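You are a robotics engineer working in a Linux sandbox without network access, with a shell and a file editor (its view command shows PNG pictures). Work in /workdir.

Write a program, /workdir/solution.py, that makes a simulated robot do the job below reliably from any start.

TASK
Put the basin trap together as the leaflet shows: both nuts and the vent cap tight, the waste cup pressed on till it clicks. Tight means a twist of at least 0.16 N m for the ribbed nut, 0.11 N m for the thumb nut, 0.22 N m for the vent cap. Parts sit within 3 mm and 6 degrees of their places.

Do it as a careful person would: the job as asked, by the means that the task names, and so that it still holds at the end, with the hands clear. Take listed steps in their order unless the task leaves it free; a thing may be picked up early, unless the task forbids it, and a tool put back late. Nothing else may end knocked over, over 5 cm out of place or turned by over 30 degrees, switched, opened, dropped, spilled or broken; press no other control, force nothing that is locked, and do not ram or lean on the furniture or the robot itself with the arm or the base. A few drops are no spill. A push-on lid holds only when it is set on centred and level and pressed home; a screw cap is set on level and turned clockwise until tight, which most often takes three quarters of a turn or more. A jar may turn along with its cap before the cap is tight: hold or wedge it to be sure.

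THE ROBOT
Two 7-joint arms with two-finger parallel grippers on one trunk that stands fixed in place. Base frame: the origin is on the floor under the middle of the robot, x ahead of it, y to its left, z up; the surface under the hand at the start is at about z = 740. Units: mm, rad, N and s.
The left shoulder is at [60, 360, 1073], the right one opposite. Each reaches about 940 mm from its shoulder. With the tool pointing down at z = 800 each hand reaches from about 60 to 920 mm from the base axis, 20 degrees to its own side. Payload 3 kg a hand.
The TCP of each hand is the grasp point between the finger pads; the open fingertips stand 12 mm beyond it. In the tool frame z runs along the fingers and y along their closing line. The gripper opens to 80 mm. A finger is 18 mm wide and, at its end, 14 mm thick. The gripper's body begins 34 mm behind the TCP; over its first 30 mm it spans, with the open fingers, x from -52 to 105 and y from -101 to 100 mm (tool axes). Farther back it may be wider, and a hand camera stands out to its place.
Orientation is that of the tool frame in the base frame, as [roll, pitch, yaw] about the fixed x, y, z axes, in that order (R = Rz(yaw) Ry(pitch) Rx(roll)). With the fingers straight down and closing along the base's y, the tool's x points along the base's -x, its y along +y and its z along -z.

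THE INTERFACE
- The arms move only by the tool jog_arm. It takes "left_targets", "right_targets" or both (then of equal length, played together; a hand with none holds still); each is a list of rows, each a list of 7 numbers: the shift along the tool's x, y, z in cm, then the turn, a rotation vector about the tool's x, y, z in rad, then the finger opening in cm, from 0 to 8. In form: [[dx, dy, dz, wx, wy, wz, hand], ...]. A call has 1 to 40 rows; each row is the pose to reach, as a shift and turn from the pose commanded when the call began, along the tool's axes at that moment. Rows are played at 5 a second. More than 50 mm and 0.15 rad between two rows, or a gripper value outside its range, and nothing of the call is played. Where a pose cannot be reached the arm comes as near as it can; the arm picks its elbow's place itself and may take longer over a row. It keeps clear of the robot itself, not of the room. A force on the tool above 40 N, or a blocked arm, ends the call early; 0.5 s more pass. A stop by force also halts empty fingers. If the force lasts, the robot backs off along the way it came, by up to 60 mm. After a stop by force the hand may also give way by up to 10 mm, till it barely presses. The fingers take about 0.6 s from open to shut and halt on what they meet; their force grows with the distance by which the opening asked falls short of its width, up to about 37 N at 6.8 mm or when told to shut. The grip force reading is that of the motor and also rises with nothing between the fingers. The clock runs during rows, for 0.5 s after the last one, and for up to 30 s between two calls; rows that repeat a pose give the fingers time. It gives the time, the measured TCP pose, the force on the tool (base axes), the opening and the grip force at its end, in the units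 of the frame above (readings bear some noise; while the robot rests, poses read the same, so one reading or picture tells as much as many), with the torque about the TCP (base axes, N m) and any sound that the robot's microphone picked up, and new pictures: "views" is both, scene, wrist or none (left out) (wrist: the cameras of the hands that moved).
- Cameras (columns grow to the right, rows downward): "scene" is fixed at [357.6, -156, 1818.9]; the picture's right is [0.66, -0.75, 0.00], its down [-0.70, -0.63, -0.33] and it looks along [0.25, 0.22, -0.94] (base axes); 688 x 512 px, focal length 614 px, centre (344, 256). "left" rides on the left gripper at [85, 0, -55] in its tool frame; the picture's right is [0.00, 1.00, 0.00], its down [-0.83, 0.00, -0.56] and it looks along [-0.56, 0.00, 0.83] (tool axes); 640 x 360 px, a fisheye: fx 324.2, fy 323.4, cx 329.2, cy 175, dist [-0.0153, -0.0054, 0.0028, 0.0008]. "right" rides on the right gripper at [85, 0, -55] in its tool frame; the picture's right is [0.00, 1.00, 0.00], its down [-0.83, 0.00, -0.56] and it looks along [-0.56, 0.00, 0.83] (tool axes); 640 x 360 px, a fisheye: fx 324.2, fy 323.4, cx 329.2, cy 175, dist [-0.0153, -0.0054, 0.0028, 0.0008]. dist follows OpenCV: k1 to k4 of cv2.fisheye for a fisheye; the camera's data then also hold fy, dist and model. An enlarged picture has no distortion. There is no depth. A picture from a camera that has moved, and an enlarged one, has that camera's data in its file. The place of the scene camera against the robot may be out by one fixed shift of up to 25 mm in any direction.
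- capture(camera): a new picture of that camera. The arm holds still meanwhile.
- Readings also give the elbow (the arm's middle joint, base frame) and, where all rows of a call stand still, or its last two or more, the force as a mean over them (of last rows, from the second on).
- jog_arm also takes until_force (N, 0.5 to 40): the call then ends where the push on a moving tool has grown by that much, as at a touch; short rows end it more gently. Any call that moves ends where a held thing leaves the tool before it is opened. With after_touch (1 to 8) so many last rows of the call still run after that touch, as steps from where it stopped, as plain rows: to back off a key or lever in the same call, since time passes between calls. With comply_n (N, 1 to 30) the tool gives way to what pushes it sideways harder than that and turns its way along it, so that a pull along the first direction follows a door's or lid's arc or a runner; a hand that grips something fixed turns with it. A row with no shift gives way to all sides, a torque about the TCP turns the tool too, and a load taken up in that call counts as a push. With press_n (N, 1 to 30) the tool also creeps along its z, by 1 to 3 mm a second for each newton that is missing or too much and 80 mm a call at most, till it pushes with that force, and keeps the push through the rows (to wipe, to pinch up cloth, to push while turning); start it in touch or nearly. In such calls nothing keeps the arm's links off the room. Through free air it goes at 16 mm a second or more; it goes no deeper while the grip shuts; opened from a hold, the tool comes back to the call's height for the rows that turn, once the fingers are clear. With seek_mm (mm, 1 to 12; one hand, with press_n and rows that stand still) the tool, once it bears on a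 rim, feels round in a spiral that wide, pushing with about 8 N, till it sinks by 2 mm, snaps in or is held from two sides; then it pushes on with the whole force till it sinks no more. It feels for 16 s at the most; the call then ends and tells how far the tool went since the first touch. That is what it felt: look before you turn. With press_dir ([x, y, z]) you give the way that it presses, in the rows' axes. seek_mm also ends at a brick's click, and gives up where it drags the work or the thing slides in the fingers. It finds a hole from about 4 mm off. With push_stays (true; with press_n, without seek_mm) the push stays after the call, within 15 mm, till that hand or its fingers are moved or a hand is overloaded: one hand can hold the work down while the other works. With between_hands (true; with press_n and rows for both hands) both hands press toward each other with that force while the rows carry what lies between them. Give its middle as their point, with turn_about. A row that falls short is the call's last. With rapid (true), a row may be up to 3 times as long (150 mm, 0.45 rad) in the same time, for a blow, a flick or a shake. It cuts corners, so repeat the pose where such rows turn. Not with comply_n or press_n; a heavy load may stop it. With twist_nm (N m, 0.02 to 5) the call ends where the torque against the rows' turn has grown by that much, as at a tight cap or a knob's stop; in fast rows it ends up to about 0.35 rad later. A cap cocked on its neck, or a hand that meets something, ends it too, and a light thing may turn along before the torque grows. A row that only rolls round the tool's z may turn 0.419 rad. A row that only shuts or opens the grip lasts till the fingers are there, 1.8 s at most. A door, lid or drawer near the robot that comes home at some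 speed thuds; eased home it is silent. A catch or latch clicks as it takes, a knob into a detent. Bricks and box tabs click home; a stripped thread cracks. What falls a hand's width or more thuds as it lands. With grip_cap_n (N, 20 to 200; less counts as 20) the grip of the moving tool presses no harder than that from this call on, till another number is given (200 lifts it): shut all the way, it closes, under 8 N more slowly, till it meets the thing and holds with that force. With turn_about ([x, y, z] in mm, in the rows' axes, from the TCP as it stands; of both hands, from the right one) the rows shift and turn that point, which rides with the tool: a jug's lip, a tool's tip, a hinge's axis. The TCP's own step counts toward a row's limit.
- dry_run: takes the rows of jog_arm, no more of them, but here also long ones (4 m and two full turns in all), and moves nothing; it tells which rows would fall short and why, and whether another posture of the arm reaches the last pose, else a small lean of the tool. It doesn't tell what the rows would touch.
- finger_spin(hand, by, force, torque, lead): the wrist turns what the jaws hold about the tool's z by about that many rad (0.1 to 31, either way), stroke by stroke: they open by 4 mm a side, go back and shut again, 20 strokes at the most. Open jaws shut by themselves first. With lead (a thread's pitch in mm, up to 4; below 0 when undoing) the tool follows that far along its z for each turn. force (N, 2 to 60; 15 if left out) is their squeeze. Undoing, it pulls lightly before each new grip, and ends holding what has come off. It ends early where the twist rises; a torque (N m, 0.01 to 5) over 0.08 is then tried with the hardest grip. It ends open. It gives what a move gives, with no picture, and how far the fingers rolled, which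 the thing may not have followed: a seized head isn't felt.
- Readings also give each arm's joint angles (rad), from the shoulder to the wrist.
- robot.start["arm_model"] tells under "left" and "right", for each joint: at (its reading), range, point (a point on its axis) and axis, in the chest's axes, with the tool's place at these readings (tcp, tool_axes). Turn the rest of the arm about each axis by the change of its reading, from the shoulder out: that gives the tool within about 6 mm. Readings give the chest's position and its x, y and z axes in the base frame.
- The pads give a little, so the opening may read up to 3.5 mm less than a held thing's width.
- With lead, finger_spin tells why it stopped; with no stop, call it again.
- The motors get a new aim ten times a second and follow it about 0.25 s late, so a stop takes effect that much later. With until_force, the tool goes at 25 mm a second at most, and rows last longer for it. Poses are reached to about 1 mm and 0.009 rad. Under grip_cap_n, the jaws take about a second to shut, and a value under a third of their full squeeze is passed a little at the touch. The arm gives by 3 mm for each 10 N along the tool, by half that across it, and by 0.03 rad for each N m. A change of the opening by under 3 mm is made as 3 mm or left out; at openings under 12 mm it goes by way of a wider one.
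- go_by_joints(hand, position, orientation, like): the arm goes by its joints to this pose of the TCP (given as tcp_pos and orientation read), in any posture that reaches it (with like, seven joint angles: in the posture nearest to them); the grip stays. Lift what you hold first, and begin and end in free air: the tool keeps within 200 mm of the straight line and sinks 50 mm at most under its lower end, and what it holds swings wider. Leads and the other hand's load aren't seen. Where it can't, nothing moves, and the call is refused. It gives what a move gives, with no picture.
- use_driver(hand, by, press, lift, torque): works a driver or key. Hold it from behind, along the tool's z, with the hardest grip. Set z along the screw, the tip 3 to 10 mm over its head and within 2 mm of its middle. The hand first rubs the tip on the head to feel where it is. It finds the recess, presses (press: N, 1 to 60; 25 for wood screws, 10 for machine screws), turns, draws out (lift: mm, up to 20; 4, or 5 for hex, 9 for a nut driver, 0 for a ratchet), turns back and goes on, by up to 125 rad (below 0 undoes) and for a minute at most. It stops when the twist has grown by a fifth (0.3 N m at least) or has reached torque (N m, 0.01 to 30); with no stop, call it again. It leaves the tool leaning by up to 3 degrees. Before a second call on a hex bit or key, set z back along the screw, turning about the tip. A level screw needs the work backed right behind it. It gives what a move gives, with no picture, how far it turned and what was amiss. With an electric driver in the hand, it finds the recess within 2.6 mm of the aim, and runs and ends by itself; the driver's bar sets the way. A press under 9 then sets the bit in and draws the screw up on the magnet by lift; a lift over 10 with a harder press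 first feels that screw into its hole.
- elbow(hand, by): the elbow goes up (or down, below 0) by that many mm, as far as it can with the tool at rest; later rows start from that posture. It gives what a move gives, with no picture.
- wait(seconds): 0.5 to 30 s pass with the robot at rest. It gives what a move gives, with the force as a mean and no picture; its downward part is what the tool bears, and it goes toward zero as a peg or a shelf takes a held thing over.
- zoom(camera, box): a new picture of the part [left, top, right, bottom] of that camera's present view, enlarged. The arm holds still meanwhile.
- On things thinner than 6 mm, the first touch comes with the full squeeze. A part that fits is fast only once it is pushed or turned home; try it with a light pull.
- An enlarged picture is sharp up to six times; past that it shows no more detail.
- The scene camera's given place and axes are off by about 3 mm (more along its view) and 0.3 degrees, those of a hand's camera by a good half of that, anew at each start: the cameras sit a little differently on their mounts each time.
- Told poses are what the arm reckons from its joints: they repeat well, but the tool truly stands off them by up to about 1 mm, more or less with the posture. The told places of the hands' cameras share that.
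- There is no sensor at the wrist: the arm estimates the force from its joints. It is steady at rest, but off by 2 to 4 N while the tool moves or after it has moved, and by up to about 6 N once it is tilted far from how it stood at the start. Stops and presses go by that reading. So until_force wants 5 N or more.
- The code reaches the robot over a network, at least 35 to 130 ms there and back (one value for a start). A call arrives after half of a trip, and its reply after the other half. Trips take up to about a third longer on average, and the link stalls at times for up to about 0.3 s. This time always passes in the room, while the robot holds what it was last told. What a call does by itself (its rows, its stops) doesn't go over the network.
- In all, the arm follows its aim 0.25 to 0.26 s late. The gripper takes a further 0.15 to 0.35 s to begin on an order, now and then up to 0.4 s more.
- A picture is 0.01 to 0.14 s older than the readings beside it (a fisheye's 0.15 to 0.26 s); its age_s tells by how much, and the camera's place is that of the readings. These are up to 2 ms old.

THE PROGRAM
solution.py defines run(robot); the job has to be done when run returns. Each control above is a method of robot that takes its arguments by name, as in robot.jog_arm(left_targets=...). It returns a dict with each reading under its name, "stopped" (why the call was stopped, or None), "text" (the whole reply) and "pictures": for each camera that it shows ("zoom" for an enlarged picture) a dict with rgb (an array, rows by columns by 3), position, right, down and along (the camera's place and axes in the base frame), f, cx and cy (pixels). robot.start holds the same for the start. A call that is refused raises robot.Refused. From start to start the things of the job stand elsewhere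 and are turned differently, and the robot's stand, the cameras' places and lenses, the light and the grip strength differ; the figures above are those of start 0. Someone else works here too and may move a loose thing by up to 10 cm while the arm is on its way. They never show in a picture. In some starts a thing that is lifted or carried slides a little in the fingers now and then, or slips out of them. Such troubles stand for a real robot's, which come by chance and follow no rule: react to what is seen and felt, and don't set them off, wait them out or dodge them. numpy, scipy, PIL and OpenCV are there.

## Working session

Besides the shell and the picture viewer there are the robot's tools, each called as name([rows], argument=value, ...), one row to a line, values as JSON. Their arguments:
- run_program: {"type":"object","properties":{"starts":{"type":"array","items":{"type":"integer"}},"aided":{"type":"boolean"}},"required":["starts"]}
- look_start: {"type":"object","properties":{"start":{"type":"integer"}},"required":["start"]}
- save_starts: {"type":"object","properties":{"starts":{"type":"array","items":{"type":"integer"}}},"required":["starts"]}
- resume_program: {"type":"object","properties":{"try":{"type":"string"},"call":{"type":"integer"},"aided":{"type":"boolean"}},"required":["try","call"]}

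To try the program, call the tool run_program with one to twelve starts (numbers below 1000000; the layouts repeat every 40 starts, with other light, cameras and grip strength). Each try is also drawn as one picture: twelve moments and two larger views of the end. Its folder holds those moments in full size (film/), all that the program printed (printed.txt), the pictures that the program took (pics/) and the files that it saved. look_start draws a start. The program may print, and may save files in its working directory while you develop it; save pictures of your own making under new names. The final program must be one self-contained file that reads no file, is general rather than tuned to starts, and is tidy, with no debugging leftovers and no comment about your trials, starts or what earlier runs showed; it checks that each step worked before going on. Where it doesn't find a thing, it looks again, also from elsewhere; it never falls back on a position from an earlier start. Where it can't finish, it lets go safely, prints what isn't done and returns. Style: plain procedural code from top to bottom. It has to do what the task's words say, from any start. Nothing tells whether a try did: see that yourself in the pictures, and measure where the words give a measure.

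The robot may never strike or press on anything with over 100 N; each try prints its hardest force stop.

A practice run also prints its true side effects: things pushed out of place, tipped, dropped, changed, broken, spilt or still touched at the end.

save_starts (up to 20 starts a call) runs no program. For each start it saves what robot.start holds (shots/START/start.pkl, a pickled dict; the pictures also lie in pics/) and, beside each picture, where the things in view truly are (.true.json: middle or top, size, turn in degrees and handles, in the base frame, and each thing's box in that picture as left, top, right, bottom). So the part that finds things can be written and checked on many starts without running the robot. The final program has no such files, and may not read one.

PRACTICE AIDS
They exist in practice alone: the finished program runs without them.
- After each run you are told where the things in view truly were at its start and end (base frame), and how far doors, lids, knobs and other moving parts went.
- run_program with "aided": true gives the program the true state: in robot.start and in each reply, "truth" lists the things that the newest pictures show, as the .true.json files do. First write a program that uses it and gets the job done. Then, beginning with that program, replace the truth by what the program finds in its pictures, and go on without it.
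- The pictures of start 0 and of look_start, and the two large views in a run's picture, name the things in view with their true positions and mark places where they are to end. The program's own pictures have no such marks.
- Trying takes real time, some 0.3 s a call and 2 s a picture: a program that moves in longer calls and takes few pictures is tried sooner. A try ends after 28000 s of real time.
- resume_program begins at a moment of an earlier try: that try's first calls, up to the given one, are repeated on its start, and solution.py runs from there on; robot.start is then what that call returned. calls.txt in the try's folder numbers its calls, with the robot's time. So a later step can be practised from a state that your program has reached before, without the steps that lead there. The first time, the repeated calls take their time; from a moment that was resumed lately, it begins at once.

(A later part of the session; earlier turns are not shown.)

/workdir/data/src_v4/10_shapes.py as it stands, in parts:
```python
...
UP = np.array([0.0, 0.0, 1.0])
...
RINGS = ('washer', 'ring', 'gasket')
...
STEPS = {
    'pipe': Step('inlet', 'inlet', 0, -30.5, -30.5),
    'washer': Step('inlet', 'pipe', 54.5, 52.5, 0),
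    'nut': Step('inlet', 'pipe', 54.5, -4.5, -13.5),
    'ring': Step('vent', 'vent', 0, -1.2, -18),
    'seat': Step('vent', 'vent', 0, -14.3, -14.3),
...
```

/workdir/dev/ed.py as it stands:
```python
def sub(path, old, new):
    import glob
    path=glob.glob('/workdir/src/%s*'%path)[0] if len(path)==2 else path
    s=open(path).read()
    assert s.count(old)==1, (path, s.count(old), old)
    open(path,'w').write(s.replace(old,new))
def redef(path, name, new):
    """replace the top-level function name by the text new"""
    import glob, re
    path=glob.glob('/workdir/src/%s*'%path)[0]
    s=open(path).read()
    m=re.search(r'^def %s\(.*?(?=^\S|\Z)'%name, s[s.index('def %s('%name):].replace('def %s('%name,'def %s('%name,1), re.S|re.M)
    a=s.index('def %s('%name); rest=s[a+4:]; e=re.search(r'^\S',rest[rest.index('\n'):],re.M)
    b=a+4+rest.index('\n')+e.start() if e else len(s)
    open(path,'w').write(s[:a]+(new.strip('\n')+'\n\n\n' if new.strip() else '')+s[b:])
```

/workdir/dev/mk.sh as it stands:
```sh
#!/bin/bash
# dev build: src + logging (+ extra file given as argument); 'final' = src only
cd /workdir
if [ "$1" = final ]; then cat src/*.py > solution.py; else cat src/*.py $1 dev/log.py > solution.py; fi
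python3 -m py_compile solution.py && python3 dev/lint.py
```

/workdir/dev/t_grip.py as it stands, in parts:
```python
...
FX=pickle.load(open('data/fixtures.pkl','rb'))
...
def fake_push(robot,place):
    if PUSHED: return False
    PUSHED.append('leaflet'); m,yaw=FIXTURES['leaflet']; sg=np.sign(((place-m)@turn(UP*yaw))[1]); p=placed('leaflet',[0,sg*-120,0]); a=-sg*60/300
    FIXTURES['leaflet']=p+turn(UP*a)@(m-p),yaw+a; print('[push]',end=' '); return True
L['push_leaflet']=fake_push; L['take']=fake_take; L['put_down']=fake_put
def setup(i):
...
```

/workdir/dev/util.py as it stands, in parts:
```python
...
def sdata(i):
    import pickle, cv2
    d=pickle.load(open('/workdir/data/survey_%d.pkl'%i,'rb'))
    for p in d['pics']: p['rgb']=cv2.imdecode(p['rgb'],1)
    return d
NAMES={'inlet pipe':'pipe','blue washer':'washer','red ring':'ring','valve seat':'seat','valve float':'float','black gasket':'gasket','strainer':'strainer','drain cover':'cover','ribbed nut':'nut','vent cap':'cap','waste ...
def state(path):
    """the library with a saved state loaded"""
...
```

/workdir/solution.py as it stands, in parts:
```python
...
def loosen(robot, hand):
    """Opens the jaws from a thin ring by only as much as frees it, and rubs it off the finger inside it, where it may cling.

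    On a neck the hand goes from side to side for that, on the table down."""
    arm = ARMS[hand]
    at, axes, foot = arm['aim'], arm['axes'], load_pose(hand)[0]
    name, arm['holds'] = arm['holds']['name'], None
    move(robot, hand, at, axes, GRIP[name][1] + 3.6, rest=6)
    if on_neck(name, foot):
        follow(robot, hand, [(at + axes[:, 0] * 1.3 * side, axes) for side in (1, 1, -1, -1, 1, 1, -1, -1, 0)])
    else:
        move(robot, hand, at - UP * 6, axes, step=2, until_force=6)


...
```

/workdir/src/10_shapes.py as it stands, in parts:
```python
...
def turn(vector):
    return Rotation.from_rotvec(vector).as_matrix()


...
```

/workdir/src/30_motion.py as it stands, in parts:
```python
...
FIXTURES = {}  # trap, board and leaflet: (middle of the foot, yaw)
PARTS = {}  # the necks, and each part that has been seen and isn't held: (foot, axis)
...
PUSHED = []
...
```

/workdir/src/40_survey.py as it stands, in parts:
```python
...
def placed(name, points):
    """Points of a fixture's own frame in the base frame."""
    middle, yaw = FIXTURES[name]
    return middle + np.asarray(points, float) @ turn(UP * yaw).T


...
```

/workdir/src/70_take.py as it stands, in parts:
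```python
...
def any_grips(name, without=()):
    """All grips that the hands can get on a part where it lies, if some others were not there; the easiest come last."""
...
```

```bash
cd /workdir; cat > /tmp/lay.py <<'E'
import sys; sys.path.insert(0,'dev')
from t_grip import *
import pickle
for i in range(20):
    d=sdata(i); T={NAMES[k]:t for k,t in d['truth'].items() if k in NAMES}
    m=FX[i]['trap'][0]
    print(i,m[:2].round(),'leaf',(FX[i]['leaflet'][0]-m)[:2].round(),round(FX[i]['leaflet'][1],2),'board',(FX[i]['board'][0]-m)[:2].round(),' '.join('%s(%d,%d)'%(n[:3],*(np.array(T[n]['centre'][:2])-m[:2])) for n in STEPS if n not in RINGS))
E
python3 /tmp/lay.py
```

```text
0 [690.  71.] leaf [276. -66.] 0.14 board [-36. 297.] pip(-107,-40) nut(-180,15) sea(-123,-118) flo(-59,73) cap(-197,-288) cup(117,411) str(-13,340) thu(90,-51) cov(-136,-371)
1 [591. -79.] leaf [ 288. -111.] 0.14 board [ 42. 276.] pip(-174,422) nut(149,271) sea(97,10) flo(-94,-62) cap(-165,-184) cup(-65,358) str(43,321) thu(-119,5) cov(33,-392)
2 [537. -28.] leaf [249. 108.] 0.07 board [ 30. 351.] pip(-118,23) nut(-97,421) sea(99,7) flo(-10,-165) cap(-54,-376) cup(-104,151) str(37,394) thu(25,-396) cov(-66,-267)
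3 [591. -79.] leaf [216. -90.] -0.07 board [ 33. 288.] pip(-86,390) nut(-127,80) sea(-113,-406) flo(-65,-366) cap(-183,-284) cup(-189,210) str(32,335) thu(71,-25) cov(-23,-254)
4 [687. -31.] leaf [318. -87.] -0.28 board [ 12. 348.] pip(19,161) nut(-196,-44) sea(-76,-163) flo(-129,-28) cap(-3,-191) cup(-184,163) str(-2,397) thu(-75,-451) cov(61,-381)
5 [591. 119.] leaf [ 264. -123.] 0.1 board [ 81. 288.] pip(-163,212) nut(-76,163) sea(-68,-334) flo(108,-28) cap(-107,7) cup(50,531) str(92,334) thu(26,-374) cov(-52,-183)
6 [639.  23.] leaf [306. -57.] 0.07 board [ 87. 267.] pip(-137,149) nut(-65,228) sea(154,-321) flo(-46,-232) cap(-30,-161) cup(-46,423) str(96,309) thu(-178,-94) cov(140,-118)
7 [ 537. -229.] leaf [294. -96.] -0.17 board [ 42. 294.] pip(47,479) nut(-106,242) sea(-7,-169) flo(-71,-310) cap(106,-116) cup(-154,352) str(51,338) thu(-175,-2) cov(-129,-153)
8 [690. -28.] leaf [288.  42.] 0.03 board [ 60. 294.] pip(-102,434) nut(-70,195) sea(136,-204) flo(146,-90) cap(-44,-241) cup(161,511) str(77,339) thu(-78,-147) cov(-23,-381)
9 [540. -28.] leaf [303. -96.] 0.03 board [ 18. 342.] pip(131,26) nut(230,173) sea(-8,-168) flo(-138,-238) cap(-93,-374) cup(-140,180) str(10,389) thu(48,-187) cov(-174,-57)
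10 [489. -79.] leaf [288. -90.] -0.07 board [192. 294.] pip(-130,77) nut(12,195) sea(-129,-35) flo(-5,-181) cap(59,-151) cup(64,451) str(181,340) thu(-73,-6) cov(67,-363)
11 [591.  71.] leaf [ 246. -132.] -0.03 board [ 30. 330.] pip(-114,26) nut(226,390) sea(-5,-225) flo(-116,-423) cap(-53,-147) cup(-122,396) str(26,377) thu(-65,-301) cov(-171,-177)
12 [639. -25.] leaf [ 279. -165.] 0.0 board [  3. 285.] pip(-118,0) nut(120,453) sea(-190,-55) flo(90,-238) cap(-115,-367) cup(-166,173) str(3,327) thu(92,-91) cov(-58,-185)
13 [738. -28.] leaf [ 231. -156.] -0.03 board [ 24. 270.] pip(-152,307) nut(-130,36) sea(-149,-91) flo(-139,-412) cap(54,-222) cup(-132,445) str(6,314) thu(-40,-155) cov(-77,-307)
14 [642. -28.] leaf [327.  60.] 0.1 board [-15. 297.] pip(141,44) nut(-130,77) sea(40,-198) flo(-48,-190) cap(114,-82) cup(-146,215) str(-18,344) thu(-131,-108) cov(-118,-224)
15 [687.  71.] leaf [339.  30.] 0.17 board [108. 252.] pip(-151,335) nut(-126,160) sea(51,-147) flo(-86,-64) cap(-181,-26) cup(-15,295) str(127,298) thu(-78,-174) cov(-97,-371)
16 [591.  71.] leaf [339. -24.] 0.07 board [ 60. 276.] pip(-138,114) nut(55,504) sea(-193,-79) flo(90,50) cap(-176,-302) cup(-117,-12) str(45,318) thu(-117,211) cov(103,-153)
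17 [588. -28.] leaf [ 252. -117.] 0.21 board [153. 309.] pip(-178,495) nut(-135,286) sea(74,-274) flo(-173,101) cap(-169,-369) cup(8,251) str(156,355) thu(37,-198) cov(-93,-259)
18 [786.  71.] leaf [306.  75.] 0.0 board [ 27. 285.] pip(-115,147) nut(-232,-74) sea(-5,-401) flo(29,-210) cap(-89,-278) cup(151,169) str(34,329) thu(-165,150) cov(-110,-86)
19 [639. 122.] leaf [243. -36.] -0.17 board [ 45. 315.] pip(-170,234) nut(-58,295) sea(-145,12) flo(-170,-309) cap(-66,-402) cup(-92,148) str(46,361) thu(40,-220) cov(-125,-140)
```

```bash
cd /workdir; python3 - <<'E'
import re
s=open('dev/t_grip.py').read()
old=s[s.index("    PUSHED.append('leaflet'); m,yaw"):s.index("L['push_leaflet']")]
new="""    PUSHED.append('leaflet'); m,yaw=FIXTURES['leaflet']; sg=np.sign(((place-m)@turn(UP*yaw))[1])
    FIXTURES['leaflet']=placed('leaflet',[35,-sg*6,0]),yaw-sg*0.105; print('[push]',end=' '); return True
"""
open('dev/t_grip.py','w').write(s.replace(old,new))
E
awk 'length>120{print FILENAME":"FNR": "length}' src/*.py; (python3 dev/t_grip.py 0 1 2 3 4 5 6 7 8 9 > /tmp/a.txt &  python3 dev/t_grip.py 10 11 12 13 14 15 16 17 18 19 > /tmp/b.txt; wait); cat /tmp/a.txt /tmp/b.txt | cut -c1-330
```

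```text
src/10_shapes.py:30: 121
src/10_shapes.py:40: 123
src/10_shapes.py:51: 121
src/10_shapes.py:76: 122
src/20_fit.py:49: 124
src/20_fit.py:117: 122
src/30_motion.py:93: 123
src/40_survey.py:82: 122
src/40_survey.py:117: 121
src/40_survey.py:137: 121
src/40_survey.py:149: 124
src/40_survey.py:168: 121
src/40_survey.py:209: 122
src/50_reach.py:114: 122
src/50_reach.py:150: 121
src/50_reach.py:178: 123
src/60_look.py:26: 121
src/65_search.py:11: 123
src/65_search.py:80: 123
src/70_take.py:65: 121
src/70_take.py:82: 121
src/70_take.py:99: 123
src/70_take.py:115: 121
src/70_take.py:129: 121
src/70_take.py:190: 125
src/70_take.py:204: 123
src/70_take.py:230: 123
src/70_take.py:244: 123
src/70_take.py:245: 122
src/80_mount.py:106: 124
src/80_mount.py:120: 122
src/80_mount.py:131: 124
src/80_mount.py:149: 122
src/80_mount.py:212: 123
0 [690.  71.]: [bring float left lean 0.60 -> [510. -10. 740.] tilt 0.00] [bring thumb left lean -0.00 -> [570. 140. 740.] tilt 0.00] pipe:l wash:l nut:l ring:l seat:r floa:l cap:l cup:l gask:l stra:l thum:l (holder left 6 ways, dir [-0.21 -0.98 -0.07]) cove:r 27s
1 [591. -79.]: [bring seat right lean -0.10 -> [ 420. -130.  740.] tilt 0.00] pipe:l wash:l nut:l ring:l seat:l floa:r cap:l cup:l gask:l stra:l thum:r (holder left 6 ways, dir [-0.31 -0.95 -0.07]) cove:r 18s
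2 [537. -28.]: [bring seat left lean -0.20 -> [ 390. -100.  740.] tilt 0.00] [bring float right lean 0.60 -> [ 420. -190.  740.] tilt 0.00] pipe:l wash:r nut:l ring:l seat:l floa:l cap:r cup:l gask:l stra:l thum:r (holder left 6 ways, dir [-0.31 -0.95 -0.07]) cove:r 24s
3 [591. -79.]: [push] pipe:l wash:l nut:l ring:l seat:r floa:r cap:r cup:l gask:l stra:l [thumb NO WAY] (holder left 6 ways, dir [-0.21 -0.98 -0.07]) cove:r 23s
4 [687. -31.]: pipe:l wash:l nut:r ring:l seat:r floa:r cap:r(room 3 spare 160) cup:l gask:l stra:l thum:r (holder left 6 ways, dir [-0.1  -0.99 -0.07]) cove:r 13s
5 [591. 119.]: pipe:l wash:l nut:l ring:l seat:r floa:l(room 3 spare 107) cap:l cup:l gask:l stra:l thum:r (holder left 6 ways, dir [-0.21 -0.98 -0.07]) cove:l 12s
6 [639.  23.]: [bring cap right lean 0.70 -> [510. -10. 740.] tilt 0.00] [bring cover right lean 0.20 -> [480.  80. 740.] tilt 0.00] pipe:l wash:l nut:l ring:l seat:r floa:r cap:r cup:l gask:l stra:l thum:l (holder left 6 ways, dir [-0.31 -0.95 -0.07]) cove:l 25s
7 [ 537. -229.]: [bring seat right lean 0.60 -> [ 420. -280.  740.] tilt 0.00] pipe:l wash:l nut:l ring:r seat:r floa:r cap:r cup:l gask:r stra:l thum:l (holder left 6 ways, dir [-0.41 -0.91 -0.07]) cove:r 19s
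8 [690. -28.]: [bring float right lean 0.30 -> [540. -70. 740.] tilt 0.00] [bring cup left lean 0.40 -> [540.  50. 740.] tilt 0.00] pipe:l wash:l nut:l ring:l seat:r floa:r cap:r cup:l gask:l stra:l thum:r (holder left 6 ways, dir [ 0.   -1.   -0.07]) cove:r 27s
9 [540. -28.]: [bring seat right lean 0.50 -> [ 420. -190.  740.] tilt 0.00] pipe:l wash:l nut:l ring:l seat:l floa:l cap:r cup:l gask:l stra:l thum:r (holder left 6 ways, dir [-0.41 -0.91 -0.07]) cove:l 23s
10 [489. -79.]: [bring float right lean 0.40 -> [ 360. -220.  740.] tilt 0.00] [bring cap right lean 0.20 -> [ 450. -310.  740.] tilt 0.00] pipe:r wash:l nut:l ring:l seat:l floa:l cap:r cup:l gask:l stra:l thum:r(room 3 spare 340) (holder left 6 ways, dir [-0.31 -0.95 -0.07]) cove:r 26s
11 [591.  71.]: [bring cap right lean 0.60 -> [450.  20. 740.] tilt 0.00] pipe:l wash:l nut:l ring:l seat:r floa:r cap:r cup:l gask:l stra:l thum:r (holder left 6 ways, dir [-0.41 -0.91 -0.07]) cove:l 18s
12 [639. -25.]: [bring thumb right lean -0.00 -> [480.  50. 740.] tilt 0.00] pipe:r wash:l nut:l ring:l seat:l floa:r cap:r cup:l gask:l stra:l thum:l (holder left 6 ways, dir [-0.21 -0.98 -0.07]) cove:r 21s
13 [738. -28.]: [bring ring left lean -0.00 -> [600. 140. 740.] tilt 0.00] [bring thumb right lean 0.50 -> [ 630. -220.  740.] tilt 0.00] pipe:l wash:l nut:l ring:r seat:r floa:r cap:r cup:l gask:l stra:l thum:r (holder left 6 ways, dir [ 0.   -1.   -0.07]) cove:r 22s
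14 [642. -28.]: pipe:l(room 15 spare 4) wash:l nut:l ring:l seat:r floa:r cap:r cup:l gask:l stra:l thum:r (holder left 6 ways, dir [-0.21 -0.98 -0.07]) cove:r 12s
15 [687.  71.]: [bring seat right lean 0.20 -> [540. -40. 740.] tilt 0.00] pipe:l wash:l nut:l ring:l seat:l floa:l cap:l cup:l gask:l stra:l thum:l (holder left 6 ways, dir [ 0.   -1.   -0.07]) cove:r 17s
16 [591.  71.]: pipe:l wash:l nut:l ring:l seat:l floa:l(room 6 spare 134) cap:l cup:l gask:l stra:l thum:l (holder left 6 ways, dir [-0.31 -0.95 -0.07]) cove:r 14s
17 [588. -28.]: pipe:l wash:l nut:l ring:l seat:r floa:l cap:r cup:l gask:l stra:l thum:r (holder left 6 ways, dir [-0.1  -0.99 -0.07]) cove:r 13s
18 [786.  71.]: [bring seat right lean -0.00 -> [630.  80. 740.] tilt 0.00] [bring float right lean 0.30 -> [ 630. -100.  740.] tilt 0.00] [bring cap right lean -0.00 -> [ 630. -190.  740.] tilt 0.00] [bring cup left lean -0.70 -> [690. 320. 740.] tilt 0.00] pipe:l wash:l nut:l ring:l seat:l floa:l cap:l(room 21 spare 9) cup:l g
19 [639. 122.]: pipe:l wash:l nut:l ring:l seat:l floa:l cap:r cup:l gask:l stra:l thum:l (holder left 6 ways, dir [ 0.   -1.   -0.07]) cove:l 11s
```

```bash
cd /workdir; cat > /tmp/l3.py <<'E'
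import sys; sys.path.insert(0,'dev')
from util import *
for p in ('042_start123/state_64.pkl','039_start83/state_65.pkl'):
    L=state(p); globals().update(L)
    print(FIXTURES['trap'],FIXTURES['leaflet'],PARTS['thumb'],PARTS['inlet'],PARTS['vent'])
    g=any_grips('thumb'); print(len(g),[(x.hand,x.at.round(),round(-np.arcsin(x.axes[2,0]),2),round(np.arctan2(-x.axes[0,1],x.axes[1,1]),2),round(x.ease,1)) for x in g])
    n=0
    for dx in (-3,-1.5,0,1.5,3):
        row=[]
        for dy in (-3,0,3):
            f0=PARTS['thumb']; PARTS['thumb']=f0[0]+[dx,dy,0],f0[1]; row.append(len(any_grips('thumb'))); PARTS['thumb']=f0
        print(dx,row)
E
python3 /tmp/l3.py
```

```text
(array([589.65, -79.21, 740.  ]), np.float64(-6.637762239561269e-05)) (array([ 840., -172.,  740.]), np.float64(-0.17453292519943295)) (array([ 663., -103.,  740.]), array([0., 0., 1.])) (array([589.66, -34.18, 865.  ]), array([0., 0., 1.])) (array([ 589.65, -124.24,  885.  ]), array([0., 0., 1.]))
10 [('left', array([ 664., -103.,  760.]), np.float64(0.2), np.float64(-2.94), np.float64(13.1)), ('left', array([ 667., -102.,  758.]), np.float64(-0.0), np.float64(-2.94), np.float64(15.5)), ('left', array([ 663., -103.,  755.]), np.float64(0.1), np.float64(3.01), np.float64(16.3)), ('right', array([ 667., -102.,  758.]), np.float64(-0.0), np.float64(-2.93), np.float64(16.6)), ('left', array([ 663., -103.,  755.]), np.float64(0.1), np.float64(-3.11), np.float64(16.7)), ('right', array([ 664., -103.,  760.]), np.float64(0.2), np.float64(-2.93), np.float64(16.8)), ('left', array([ 663., -103.,  755.]), np.float64(0.1), np.float64(-2.94), np.float64(17.1)), ('right', array([ 663., -103.,  755.]), np.float64(0.1), np.float64(-2.93), np.float64(19.2)), ('right', array([ 663., -103.,  755.]), np.float64(0.1),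 np.float64(-3.09), np.float64(19.5)), ('right', array([ 663., -103.,  755.]), np.float64(0.1), np.float64(3.02), np.float64(19.7))]
-3 [0, 4, 5]
-1.5 [5, 5, 8]
0 [6, 10, 15]
1.5 [10, 15, 21]
3 [9, 16, 22]
(array([589.9 , -80.61, 740.  ]), np.float64(-0.0005509296668125963)) (array([ 843., -175.,  740.]), np.float64(-0.17453292519943295)) (array([ 665., -106.,  740.]), array([0., 0., 1.])) (array([589.93, -35.36, 865.  ]), array([0., 0., 1.])) (array([ 589.88, -125.86,  885.  ]), array([0., 0., 1.]))
19 [('right', array([ 670., -104.,  761.]), np.float64(-0.6), np.float64(0.35), np.float64(10.7)), ('left', array([ 662., -106.,  760.]), np.float64(0.2), np.float64(-3.11), np.float64(11.0)), ('left', array([ 662., -107.,  760.]), np.float64(0.2), np.float64(-2.94), np.float64(12.0)), ('left', array([ 669., -106.,  758.]), np.float64(-0.0), np.float64(-3.11), np.float64(15.0)), ('left', array([ 669., -105.,  758.]), np.float64(-0.0), np.float64(-2.94), np.float64(15.3)), ('left', array([ 665., -106.,  755.]), np.float64(0.1), np.float64(2.84), np.float64(15.4)), ('left', array([ 665., -106.,  755.]), np.float64(0.1), np.float64(3.01), np.float64(15.9)), ('right', array([ 670., -108.,  761.]), np.float64(-0.4), np.float64(-0.32), np.float64(16.0)), ('right', array([ 662., -106.,  760.]), np.float64(0.2), np.float64(-3.1), np.float64(16.1)), ('left', array([ 665., -106.,  755.]), np.float64(0.1), np.float64(-3.11), np.float64(16.3)), ('right', array([ 662., -106.,  760.]), np.float64(0.2), np.float64(3.02), np.float64(16.3)), ('right', array([ 669., -105.,  758.]), np.float64(-0.0), np.float64(-2.93), np.float64(16.6)), ('right', array([ 666., -106.,  760.]), np.float64(0.2), np.float64(-2.93), np.float64(16.8)), ('right', array([ 669., -106.,  758.]), np.float64(-0.0), np.float64(-3.1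), np.float64(16.9)), ('left', array([ 665., -106.,  755.]), np.float64(0.1), np.float64(-2.94), np.float64(18.2)), ('right', array([ 665., -106.,  755.]), np.float64(0.1), np.float64(-2.93), np.float64(19.2)), ('right', array([ 665., -106.,  755.]), np.float64(0.1), np.float64(-3.1), np.float64(19.5)), ('right', array([ 665., -106.,  755.]), np.float64(0.1), np.float64(3.02), np.float64(19.7)), ('right', array([ 665., -106.,  755.]), np.float64(0.1), np.float64(2.85), np.float64(20.0))]
-3 [8, 10, 14]
-1.5 [14, 16, 22]
0 [17, 19, 25]
1.5 [17, 29, 34]
3 [16, 32, 42]
```

```bash
cd /workdir; python3 - <<'E'
import sys; sys.path.insert(0,'dev')
from ed import *
sub('70','"""Opens the jaws from a thin ring by only as much as frees it, and rubs it off the finger inside it, where it may cling.','"""Opens the jaws by only as much as frees a thin ring, and rubs it off the inner finger, where it may cling.')
E
dev/mk.sh
```

```text
unused: []
longest line 124
```

run_program(starts=[280,281,282,283,284,285,286,287,289,290,293,297], aided=true)

```text
start 280: the program ran to its end; ended at 1201 s after 402 calls; force stops 0; side effects: none; picture: runs/047_start280/film.png
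truly, at the start (base frame, mm): inlet pipe middle [583.0, 31.0, 782.0], turned -175.0 degrees; blue washer middle [606.0, 263.0, 761.0], turned -116.0 degrees; red ring middle [710.0, 480.0, 759.0], turned -116.0 degrees; valve seat middle [567.0, -47.0, 752.0], turned -84.0 degrees; valve float middle [631.0, 144.0, 756.0], turned -103.0 degrees; black gasket middle [640.0, 334.0, 760.0], turned -116.0 degrees; strainer middle [677.0, 410.0, 762.0], turned -116.0 degrees; drain cover middle [554.0, -300.0, 751.0], turned 43.0 degrees; ribbed nut middle [510.0, 86.0, 753.0], turned -22.0 degrees; vent cap middle [493.0, -218.0, 761.0], turned -15.0 degrees; waste cup middle [807.0, 482.0, 774.0], turned 58.0 degrees; thumb nut middle [780.0, 20.0, 746.0], turned 127.0 degrees; ribbed board middle [657.0, 370.0, 748.0], turned -116.0 degrees
truly, at the end (base frame, mm): inlet pipe middle [689.0, 115.0, 877.0], turned -161.0 degrees; blue washer middle [690.0, 115.0, 869.0], turned -40.0 degrees; red ring middle [691.0, 25.0, 870.0], turned -157.0 degrees; valve seat middle [690.0, 26.0, 883.0], turned -58.0 degrees; valve float middle [690.0, 26.0, 891.0], turned -88.0 degrees; black gasket middle [690.0, 115.0, 943.0], turned -123.0 degrees; strainer middle [689.0, 115.0, 951.0], turned -142.0 degrees; drain cover middle [688.0, 115.0, 969.0], turned 73.0 degrees; ribbed nut middle [690.0, 115.0, 864.0], turned -10.0 degrees; vent cap middle [690.0, 25.0, 893.0], turned 8.0 degrees; waste cup middle [689.0, 115.0, 934.0], turned 31.0 degrees; thumb nut middle [689.0, 115.0, 963.0], turned -173.0 degrees
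Trouble: the blue washer is not where it should be.
Trouble: the blue washer has tipped in the fingers.
The trap is put together.

start 281: the program ran to its end; ended at 1036 s after 331 calls; force stops 0; side effects: none; picture: runs/047_start281/film.png
truly, at the start (base frame, mm): inlet pipe middle [417.0, 343.0, 782.0], turned 98.0 degrees; blue washer middle [631.0, 79.0, 761.0], turned -91.0 degrees; red ring middle [635.0, 319.0, 759.0], turned -91.0 degrees; valve seat middle [688.0, -69.0, 752.0], turned 99.0 degrees; valve float middle [497.0, -141.0, 756.0], turned 135.0 degrees; black gasket middle [632.0, 157.0, 760.0], turned -91.0 degrees; strainer middle [634.0, 242.0, 762.0], turned -91.0 degrees; drain cover middle [624.0, -471.0, 751.0], turned 79.0 degrees; ribbed nut middle [740.0, 191.0, 753.0], turned 164.0 degrees; vent cap middle [426.0, -264.0, 761.0], turned -51.0 degrees; waste cup middle [526.0, 279.0, 774.0], turned 92.0 degrees; thumb nut middle [472.0, -74.0, 746.0], turned 115.0 degrees; leaflet middle [877.0, -194.0, 873.0], turned -81.0 degrees; ribbed board middle [633.0, 197.0, 748.0], turned -91.0 degrees
truly, at the end (base frame, mm): inlet pipe middle [591.0, -35.0, 877.0], turned 98.0 degrees; blue washer middle [590.0, -35.0, 869.0], turned -117.0 degrees; red ring middle [591.0, -125.0, 870.0], turned -130.0 degrees; valve seat middle [590.0, -126.0, 883.0], turned 14.0 degrees; valve float middle [590.0, -126.0, 891.0], turned -164.0 degrees; black gasket middle [591.0, -35.0, 943.0], turned -124.0 degrees; strainer middle [591.0, -35.0, 951.0], turned -134.0 degrees; drain cover middle [590.0, -35.0, 969.0], turned 122.0 degrees; ribbed nut middle [590.0, -35.0, 864.0], turned 145.0 degrees; vent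 cap middle [590.0, -125.0, 893.0], turned -36.0 degrees; waste cup middle [591.0, -35.0, 934.0], turned 67.0 degrees; thumb nut middle [591.0, -35.0, 963.0], turned 156.0 degrees
The trap is put together.

start 282: the program ran to its end; ended at 1108 s after 359 calls; force stops 0; side effects: none; picture: runs/047_start282/film.png
truly, at the start (base frame, mm): inlet pipe middle [419.0, -5.0, 782.0], turned 52.0 degrees; blue washer middle [548.0, 205.0, 761.0], turned -99.0 degrees; red ring middle [586.0, 442.0, 759.0], turned -99.0 degrees; valve seat middle [636.0, -21.0, 752.0], turned 173.0 degrees; valve float middle [527.0, -193.0, 756.0], turned -159.0 degrees; black gasket middle [560.0, 282.0, 760.0], turned -99.0 degrees; strainer middle [574.0, 366.0, 762.0], turned -99.0 degrees; drain cover middle [471.0, -295.0, 751.0], turned 120.0 degrees; ribbed nut middle [440.0, 393.0, 753.0], turned 91.0 degrees; vent cap middle [483.0, -404.0, 761.0], turned 56.0 degrees; waste cup middle [433.0, 124.0, 774.0], turned 126.0 degrees; thumb nut middle [562.0, -423.0, 746.0], turned 103.0 degrees; ribbed board middle [567.0, 321.0, 748.0], turned -99.0 degrees; leaflet middle [787.0, 78.0, 873.0], turned -86.0 degrees
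truly, at the end (base frame, mm): inlet pipe middle [540.0, 16.0, 877.0], turned -115.0 degrees; blue washer middle [540.0, 16.0, 869.0], turned -134.0 degrees; red ring middle [541.0, -74.0, 870.0], turned -147.0 degrees; valve seat middle [540.0, -74.0, 883.0], turned -82.0 degrees; black gasket middle [540.0, 16.0, 943.0], turned -126.0 degrees; strainer middle [539.0, 16.0, 951.0], turned -138.0 degrees; drain cover middle [539.0, 16.0, 969.0], turned 149.0 degrees; ribbed nut middle [540.0, 15.0, 864.0], turned 54.0 degrees; vent cap middle [540.0, -75.0, 894.0], turned 94.0 degrees; waste cup middle [540.0, 16.0, 934.0], turned 119.0 degrees; thumb nut middle [540.0, 16.0, 963.0], turned 131.0 degrees; ribbed board middle [567.0, 321.0, 748.0], turned -99.0 degrees
Trouble: the thumb nut slipped out of the fingers.
The trap is put together.

start 283: the program ran to its end; ended at 1076 s after 387 calls; force stops 0; side effects: none; picture: runs/047_start283/film.png
truly, at the start (base frame, mm): inlet pipe middle [505.0, 311.0, 782.0], turned -123.0 degrees; blue washer middle [618.0, 93.0, 761.0], turned -92.0 degrees; red ring middle [626.0, 333.0, 759.0], turned -92.0 degrees; valve seat middle [478.0, -485.0, 752.0], turned 76.0 degrees; valve float middle [526.0, -445.0, 756.0], turned -44.0 degrees; black gasket middle [620.0, 171.0, 760.0], turned -92.0 degrees; strainer middle [623.0, 256.0, 762.0], turned -92.0 degrees; drain cover middle [568.0, -333.0, 751.0], turned 180.0 degrees; ribbed nut middle [464.0, 1.0, 753.0], turned -99.0 degrees; vent cap middle [408.0, -363.0, 761.0], turned -9.0 degrees; waste cup middle [402.0, 131.0, 774.0], turned 109.0 degrees; thumb nut middle [662.0, -104.0, 746.0], turned 111.0 degrees; ribbed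 board middle [622.0, 211.0, 748.0], turned -92.0 degrees; leaflet middle [807.0, -164.0, 873.0], turned -93.0 degrees
truly, at the end (base frame, mm): inlet pipe middle [590.0, -35.0, 877.0], turned -95.0 degrees; blue washer middle [590.0, -35.0, 869.0], turned -105.0 degrees; red ring middle [591.0, -125.0, 870.0], turned -131.0 degrees; valve seat middle [590.0, -125.0, 883.0], turned 114.0 degrees; valve float middle [589.0, -125.0, 891.0], turned -10.0 degrees; black gasket middle [591.0, -35.0, 943.0], turned -110.0 degrees; strainer middle [590.0, -36.0, 952.0], turned -119.0 degrees; drain cover middle [568.0, -333.0, 751.0], turned 180.0 degrees; ribbed nut middle [590.0, -35.0, 864.0], turned -107.0 degrees; vent cap middle [590.0, -125.0, 893.0], turned 15.0 degrees; waste cup middle [590.0, -35.0, 934.0], turned 106.0 degrees; thumb nut middle [662.0, -104.0, 746.0], turned 111.0 degrees
Trouble: the inlet pipe slipped out of the fingers.
Trouble: no hand gets at the thumb nut.
Trouble: no hand gets at the thumb nut.
Trouble: no hand gets at the thumb nut.
Trouble: no hand gets at the thumb nut.
Trouble: no hand gets at the thumb nut.
Trouble: no hand gets at the thumb nut.
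Trouble: no hand gets at the thumb nut.
Trouble: no hand gets at the thumb nut.
Not mounted: thumb nut, drain cover

start 284: the program ran to its end; ended at 1238 s after 399 calls; force stops 0; side effects: none; picture: runs/047_start284/film.png
truly, at the start (base frame, mm): inlet pipe middle [706.0, 130.0, 782.0], turned -123.0 degrees; blue washer middle [740.0, 213.0, 761.0], turned -70.0 degrees; red ring middle [659.0, 438.0, 759.0], turned -70.0 degrees; valve seat middle [611.0, -194.0, 752.0], turned 180.0 degrees; valve float middle [558.0, -59.0, 756.0], turned 3.0 degrees; black gasket middle [714.0, 286.0, 760.0], turned -70.0 degrees; strainer middle [685.0, 366.0, 762.0], turned -70.0 degrees; drain cover middle [748.0, -412.0, 751.0], turned 162.0 degrees; ribbed nut middle [491.0, -75.0, 753.0], turned 37.0 degrees; vent cap middle [684.0, -222.0, 761.0], turned 8.0 degrees; waste cup middle [503.0, 132.0, 774.0], turned -60.0 degrees; thumb nut middle [612.0, -482.0, 746.0], turned -58.0 degrees; ribbed board middle [700.0, 324.0, 748.0], turned -70.0 degrees
truly, at the end (base frame, mm): inlet pipe middle [690.0, 15.0, 877.0], turned -148.0 degrees; blue washer middle [690.0, 15.0, 869.0], turned -101.0 degrees; red ring middle [691.0, -74.0, 870.0], turned -61.0 degrees; valve seat middle [690.0, -75.0, 883.0], turned 83.0 degrees; valve float middle [690.0, -75.0, 891.0], turned 31.0 degrees; black gasket middle [691.0, 15.0, 943.0], turned -85.0 degrees; strainer middle [691.0, 15.0, 951.0], turned -101.0 degrees; drain cover middle [690.0, 14.0, 969.0], turned -163.0 degrees; ribbed nut middle [690.0, 15.0, 864.0], turned 41.0 degrees; vent cap middle [690.0, -75.0, 893.0], turned 37.0 degrees; waste cup middle [690.0, 15.0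, 934.0], turned -63.0 degrees; thumb nut middle [690.0, 15.0, 963.0], turned -58.0 degrees
Trouble: the blue washer slipped out of the fingers.
Trouble: the vent cap slipped out of the fingers.
The trap is put together.

start 285: the program ran to its end; ended at 1035 s after 335 calls; force stops 0; side effects: none; picture: runs/047_start285/film.png
truly, at the start (base frame, mm): inlet pipe middle [428.0, 331.0, 782.0], turned -29.0 degrees; blue washer middle [646.0, 294.0, 761.0], turned -103.0 degrees; red ring middle [700.0, 528.0, 759.0], turned -103.0 degrees; valve seat middle [523.0, -215.0, 752.0], turned -81.0 degrees; valve float middle [699.0, 91.0, 756.0], turned -38.0 degrees; black gasket middle [664.0, 370.0, 760.0], turned -103.0 degrees; strainer middle [683.0, 453.0, 762.0], turned -103.0 degrees; drain cover middle [539.0, -64.0, 751.0], turned 60.0 degrees; ribbed nut middle [515.0, 282.0, 753.0], turned -27.0 degrees; vent cap middle [484.0, 126.0, 761.0], turned 84.0 degrees; waste cup middle [641.0, 650.0, 774.0], turned 142.0 degrees; thumb nut middle [617.0, -255.0, 746.0], turned -89.0 degrees; leaflet middle [853.0, -5.0, 873.0], turned -84.0 degrees
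truly, at the end (base frame, mm): inlet pipe middle [591.0, 164.0, 877.0], turned 59.0 degrees; blue washer middle [591.0, 165.0, 869.0], turned -107.0 degrees; red ring middle [591.0, 75.0, 870.0], turned -149.0 degrees; valve seat middle [591.0, 75.0, 883.0], turned -59.0 degrees; valve float middle [591.0, 76.0, 891.0], turned -96.0 degrees; black gasket middle [591.0, 165.0, 943.0], turned -123.0 degrees; strainer middle [591.0, 165.0, 951.0], turned -133.0 degrees; drain cover middle [591.0, 165.0, 969.0], turned 82.0 degrees; ribbed nut middle [590.0, 165.0, 864.0], turned -38.0 degrees; vent cap middle [590.0, 75.0, 893.0], turned 30.0 degrees; waste cup middle [591.0, 164.0, 934.0], turned 99.0 degrees; thumb nut middle [591.0, 164.0, 963.0], turned -86.0 degrees
Trouble: the inlet pipe slipped out of the fingers.
The trap is put together.

start 286: the program ran to its end; ended at 1091 s after 349 calls; force stops 0; side effects: none; picture: runs/047_start286/film.png
truly, at the start (base frame, mm): inlet pipe middle [502.0, 172.0, 782.0], turned 30.0 degrees; blue washer middle [709.0, 171.0, 761.0], turned -99.0 degrees; red ring middle [748.0, 408.0, 759.0], turned -99.0 degrees; valve seat middle [793.0, -298.0, 752.0], turned 85.0 degrees; valve float middle [593.0, -209.0, 756.0], turned 88.0 degrees; black gasket middle [722.0, 248.0, 760.0], turned -99.0 degrees; strainer middle [735.0, 332.0, 762.0], turned -99.0 degrees; drain cover middle [779.0, -95.0, 751.0], turned -153.0 degrees; ribbed nut middle [574.0, 251.0, 753.0], turned 46.0 degrees; vent cap middle [609.0, -138.0, 761.0], turned 1.0 degrees; waste cup middle [593.0, 446.0, 774.0], turned -40.0 degrees; thumb nut middle [461.0, -71.0, 746.0], turned -75.0 degrees; ribbed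 board middle [728.0, 288.0, 748.0], turned -99.0 degrees
truly, at the end (base frame, mm): inlet pipe middle [640.0, 65.0, 877.0], turned 83.0 degrees; blue washer middle [640.0, 65.0, 869.0], turned -115.0 degrees; red ring middle [640.0, -25.0, 870.0], turned -137.0 degrees; valve seat middle [640.0, -25.0, 883.0], turned 110.0 degrees; valve float middle [640.0, -25.0, 891.0], turned 102.0 degrees; black gasket middle [641.0, 65.0, 943.0], turned -111.0 degrees; strainer middle [641.0, 65.0, 951.0], turned -121.0 degrees; drain cover middle [641.0, 66.0, 969.0], turned -99.0 degrees; ribbed nut middle [640.0, 65.0, 864.0], turned 33.0 degrees; vent cap middle [640.0, -25.0, 894.0], turned -76.0 degrees; waste cup middle [640.0, 65.0, 934.0], turned -76.0 degrees; thumb nut middle [640.0, 65.0, 963.0], turned -86.0 degrees
Trouble: the ribbed nut is not where it should be.
The trap is put together.

start 287: the program ran to its end; ended at 1080 s after 345 calls; force stops 0; side effects: none; picture: runs/047_start287/film.png
truly, at the start (base frame, mm): inlet pipe middle [584.0, 250.0, 782.0], turned -10.0 degrees; blue washer middle [555.0, -51.0, 761.0], turned -102.0 degrees; red ring middle [604.0, 184.0, 759.0], turned -102.0 degrees; valve seat middle [530.0, -398.0, 752.0], turned 51.0 degrees; valve float middle [466.0, -539.0, 756.0], turned 21.0 degrees; black gasket middle [571.0, 25.0, 760.0], turned -102.0 degrees; strainer middle [588.0, 109.0, 762.0], turned -102.0 degrees; drain cover middle [408.0, -382.0, 751.0], turned 51.0 degrees; ribbed nut middle [431.0, 13.0, 753.0], turned -4.0 degrees; vent cap middle [643.0, -345.0, 761.0], turned -32.0 degrees; waste cup middle [383.0, 123.0, 774.0], turned 1.0 degrees; thumb nut middle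 [362.0, -231.0, 746.0], turned -85.0 degrees; ribbed board middle [579.0, 65.0, 748.0], turned -102.0 degrees
truly, at the end (base frame, mm): inlet pipe middle [540.0, -185.0, 877.0], turned -83.0 degrees; red ring middle [540.0, -275.0, 870.0], turned -169.0 degrees; black gasket middle [540.0, -186.0, 943.0], turned -121.0 degrees; strainer middle [540.0, -186.0, 951.0], turned -125.0 degrees; drain cover middle [540.0, -186.0, 969.0], turned 74.0 degrees; ribbed nut middle [540.0, -185.0, 864.0], turned -10.0 degrees; vent cap middle [540.0, -275.0, 893.0], turned -117.0 degrees; waste cup middle [540.0, -185.0, 934.0], turned -11.0 degrees; thumb nut middle [540.0, -185.0, 963.0], turned -93.0 degrees
Trouble: the waste cup is not where it should be.
The trap is put together.

start 289: the program ran to its end; ended at 1063 s after 340 calls; force stops 0; side effects: none; picture: runs/047_start289/film.png
truly, at the start (base frame, mm): inlet pipe middle [671.0, -2.0, 782.0], turned -32.0 degrees; blue washer middle [583.0, 202.0, 761.0], turned -78.0 degrees; red ring middle [534.0, 436.0, 759.0], turned -78.0 degrees; valve seat middle [532.0, -196.0, 752.0], turned -150.0 degrees; valve float middle [402.0, -266.0, 756.0], turned -1.0 degrees; black gasket middle [567.0, 278.0, 760.0], turned -78.0 degrees; strainer middle [550.0, 361.0, 762.0], turned -78.0 degrees; drain cover middle [366.0, -85.0, 751.0], turned 127.0 degrees; ribbed nut middle [770.0, 145.0, 753.0], turned 158.0 degrees; vent cap middle [447.0, -402.0, 761.0], turned -129.0 degrees; waste cup middle [400.0, 152.0, 774.0], turned 175.0 degrees; thumb nut middle [588.0, -215.0, 746.0], turned -39.0 degrees; ribbed board middle [559.0, 317.0, 748.0], turned -78.0 degrees
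truly, at the end (base frame, mm): inlet pipe middle [540.0, 16.0, 877.0], turned -37.0 degrees; blue washer middle [540.0, 15.0, 869.0], turned -114.0 degrees; red ring middle [541.0, -75.0, 870.0], turned -130.0 degrees; valve float middle [540.0, -74.0, 891.0], turned 18.0 degrees; black gasket middle [540.0, 16.0, 943.0], turned -108.0 degrees; strainer middle [540.0, 16.0, 951.0], turned -115.0 degrees; drain cover middle [539.0, 16.0, 969.0], turned 148.0 degrees; ribbed nut middle [540.0, 15.0, 864.0], turned 126.0 degrees; vent cap middle [540.0, -75.0, 893.0], turned -94.0 degrees; waste cup middle [540.0, 16.0, 934.0], turned 170.0 degrees; thumb nut middle [540.0, 16.0, 963.0], turned -131.0 degrees; ribbed board middle [559.0, 317.0, 748.0], turned -78.0 degrees
The trap is put together.

start 290: the program ran to its end; ended at 1152 s after 374 calls; force stops 0; side effects: none; picture: runs/047_start290/film.png
truly, at the start (base frame, mm): inlet pipe middle [359.0, -2.0, 782.0], turned 177.0 degrees; blue washer middle [719.0, 105.0, 761.0], turned -72.0 degrees; red ring middle [647.0, 334.0, 759.0], turned -72.0 degrees; valve seat middle [360.0, -114.0, 752.0], turned -13.0 degrees; valve float middle [484.0, -260.0, 756.0], turned -81.0 degrees; black gasket middle [696.0, 180.0, 760.0], turned -72.0 degrees; strainer middle [670.0, 261.0, 762.0], turned -72.0 degrees; drain cover middle [556.0, -442.0, 751.0], turned -78.0 degrees; ribbed nut middle [501.0, 116.0, 753.0], turned 141.0 degrees; vent cap middle [548.0, -230.0, 761.0], turned 136.0 degrees; waste cup middle [553.0, 372.0, 774.0], turned -177.0 degrees; thumb nut middle [416.0, -85.0, 746.0], turned 78.0 degrees; leaflet middle [778.0, -165.0, 873.0], turned -94.0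 degrees; ribbed board middle [684.0, 218.0, 748.0], turned -72.0 degrees
truly, at the end (base frame, mm): inlet pipe middle [490.0, -35.0, 877.0], turned 62.0 degrees; blue washer middle [490.0, -35.0, 869.0], turned -89.0 degrees; red ring middle [491.0, -125.0, 870.0], turned -123.0 degrees; valve seat middle [490.0, -124.0, 883.0], turned 23.0 degrees; black gasket middle [491.0, -34.0, 943.0], turned -117.0 degrees; strainer middle [491.0, -35.0, 951.0], turned -104.0 degrees; drain cover middle [490.0, -35.0, 969.0], turned -32.0 degrees; ribbed nut middle [490.0, -35.0, 864.0], turned 127.0 degrees; vent cap middle [490.0, -125.0, 893.0], turned 109.0 degrees; waste cup middle [490.0, -35.0, 934.0], turned 141.0 degrees; thumb nut middle [490.0, -35.0, 963.0], turned 133.0 degrees
Trouble: the black gasket is not where it should be.
The trap is put together.

start 293: the program ran to its end; ended at 1128 s after 356 calls; force stops 0; side effects: none; picture: runs/047_start293/film.png
truly, at the start (base frame, mm): inlet pipe middle [586.0, 279.0, 782.0], turned 83.0 degrees; blue washer middle [812.0, 138.0, 761.0], turned -65.0 degrees; red ring middle [712.0, 356.0, 759.0], turned -65.0 degrees; valve seat middle [589.0, -119.0, 752.0], turned -178.0 degrees; valve float middle [599.0, -440.0, 756.0], turned -163.0 degrees; black gasket middle [779.0, 209.0, 760.0], turned -65.0 degrees; strainer middle [744.0, 286.0, 762.0], turned -65.0 degrees; drain cover middle [661.0, -335.0, 751.0], turned 113.0 degrees; ribbed nut middle [608.0, 9.0, 753.0], turned -63.0 degrees; vent cap middle [792.0, -250.0, 761.0], turned -106.0 degrees; waste cup middle [606.0, 418.0, 774.0], turned -146.0 degrees; thumb nut middle [698.0, -182.0, 746.0], turned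 -144.0 degrees
truly, at the end (base frame, mm): inlet pipe middle [740.0, 15.0, 877.0], turned 59.0 degrees; red ring middle [739.0, -75.0, 870.0], turned -89.0 degrees; black gasket middle [741.0, 16.0, 943.0], turned -31.0 degrees; strainer middle [741.0, 15.0, 951.0], turned -87.0 degrees; drain cover middle [741.0, 14.0, 969.0], turned 139.0 degrees; ribbed nut middle [740.0, 15.0, 864.0], turned -82.0 degrees; vent cap middle [740.0, -75.0, 893.0], turned -152.0 degrees; waste cup middle [740.0, 15.0, 934.0], turned 178.0 degrees; thumb nut middle [740.0, 15.0, 963.0], turned -154.0 degrees
Trouble: the waste cup is not where it should be.
The trap is put together.

start 297: the program ran to its end; ended at 1045 s after 328 calls; force stops 0; side effects: none; picture: runs/047_start297/film.png
truly, at the start (base frame, mm): inlet pipe middle [410.0, 467.0, 782.0], turned 15.0 degrees; blue washer middle [750.0, 165.0, 761.0], turned -88.0 degrees; red ring middle [742.0, 405.0, 759.0], turned -88.0 degrees; valve seat middle [662.0, -302.0, 752.0], turned -114.0 degrees; valve float middle [415.0, 73.0, 756.0], turned -162.0 degrees; black gasket middle [747.0, 243.0, 760.0], turned -88.0 degrees; strainer middle [744.0, 328.0, 762.0], turned -88.0 degrees; drain cover middle [495.0, -287.0, 751.0], turned -96.0 degrees; ribbed nut middle [452.0, 258.0, 753.0], turned 11.0 degrees; vent cap middle [419.0, -397.0, 761.0], turned 156.0 degrees; waste cup middle [595.0, 223.0, 774.0], turned 79.0 degrees; thumb nut middle [625.0, -226.0, 746.0], turned 91.0 degrees; ribbed board middle [746.0, 283.0, 748.0], turned -88.0 degrees; leaflet middle [842.0, -146.0, 873.0], turned -78.0 degrees
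truly, at the end (base frame, mm): inlet pipe middle [590.0, 15.0, 877.0], turned -22.0 degrees; blue washer middle [590.0, 15.0, 869.0], turned -115.0 degrees; red ring middle [591.0, -74.0, 870.0], turned -132.0 degrees; valve seat middle [590.0, -74.0, 883.0], turned -95.0 degrees; valve float middle [590.0, -74.0, 891.0], turned -162.0 degrees; black gasket middle [590.0, 16.0, 943.0], turned -112.0 degrees; strainer middle [590.0, 15.0, 951.0], turned -119.0 degrees; drain cover middle [590.0, 15.0, 969.0], turned -71.0 degrees; ribbed nut middle [590.0, 15.0, 864.0], turned -7.0 degrees; vent cap middle [590.0, -75.0, 893.0], turned -173.0 degrees; waste cup middle [590.0, 15.0, 934.0], turned 58.0 degrees; thumb nut middle [590.0, 15.0, 963.0], turned -4.0 degrees
The trap is put together.
```

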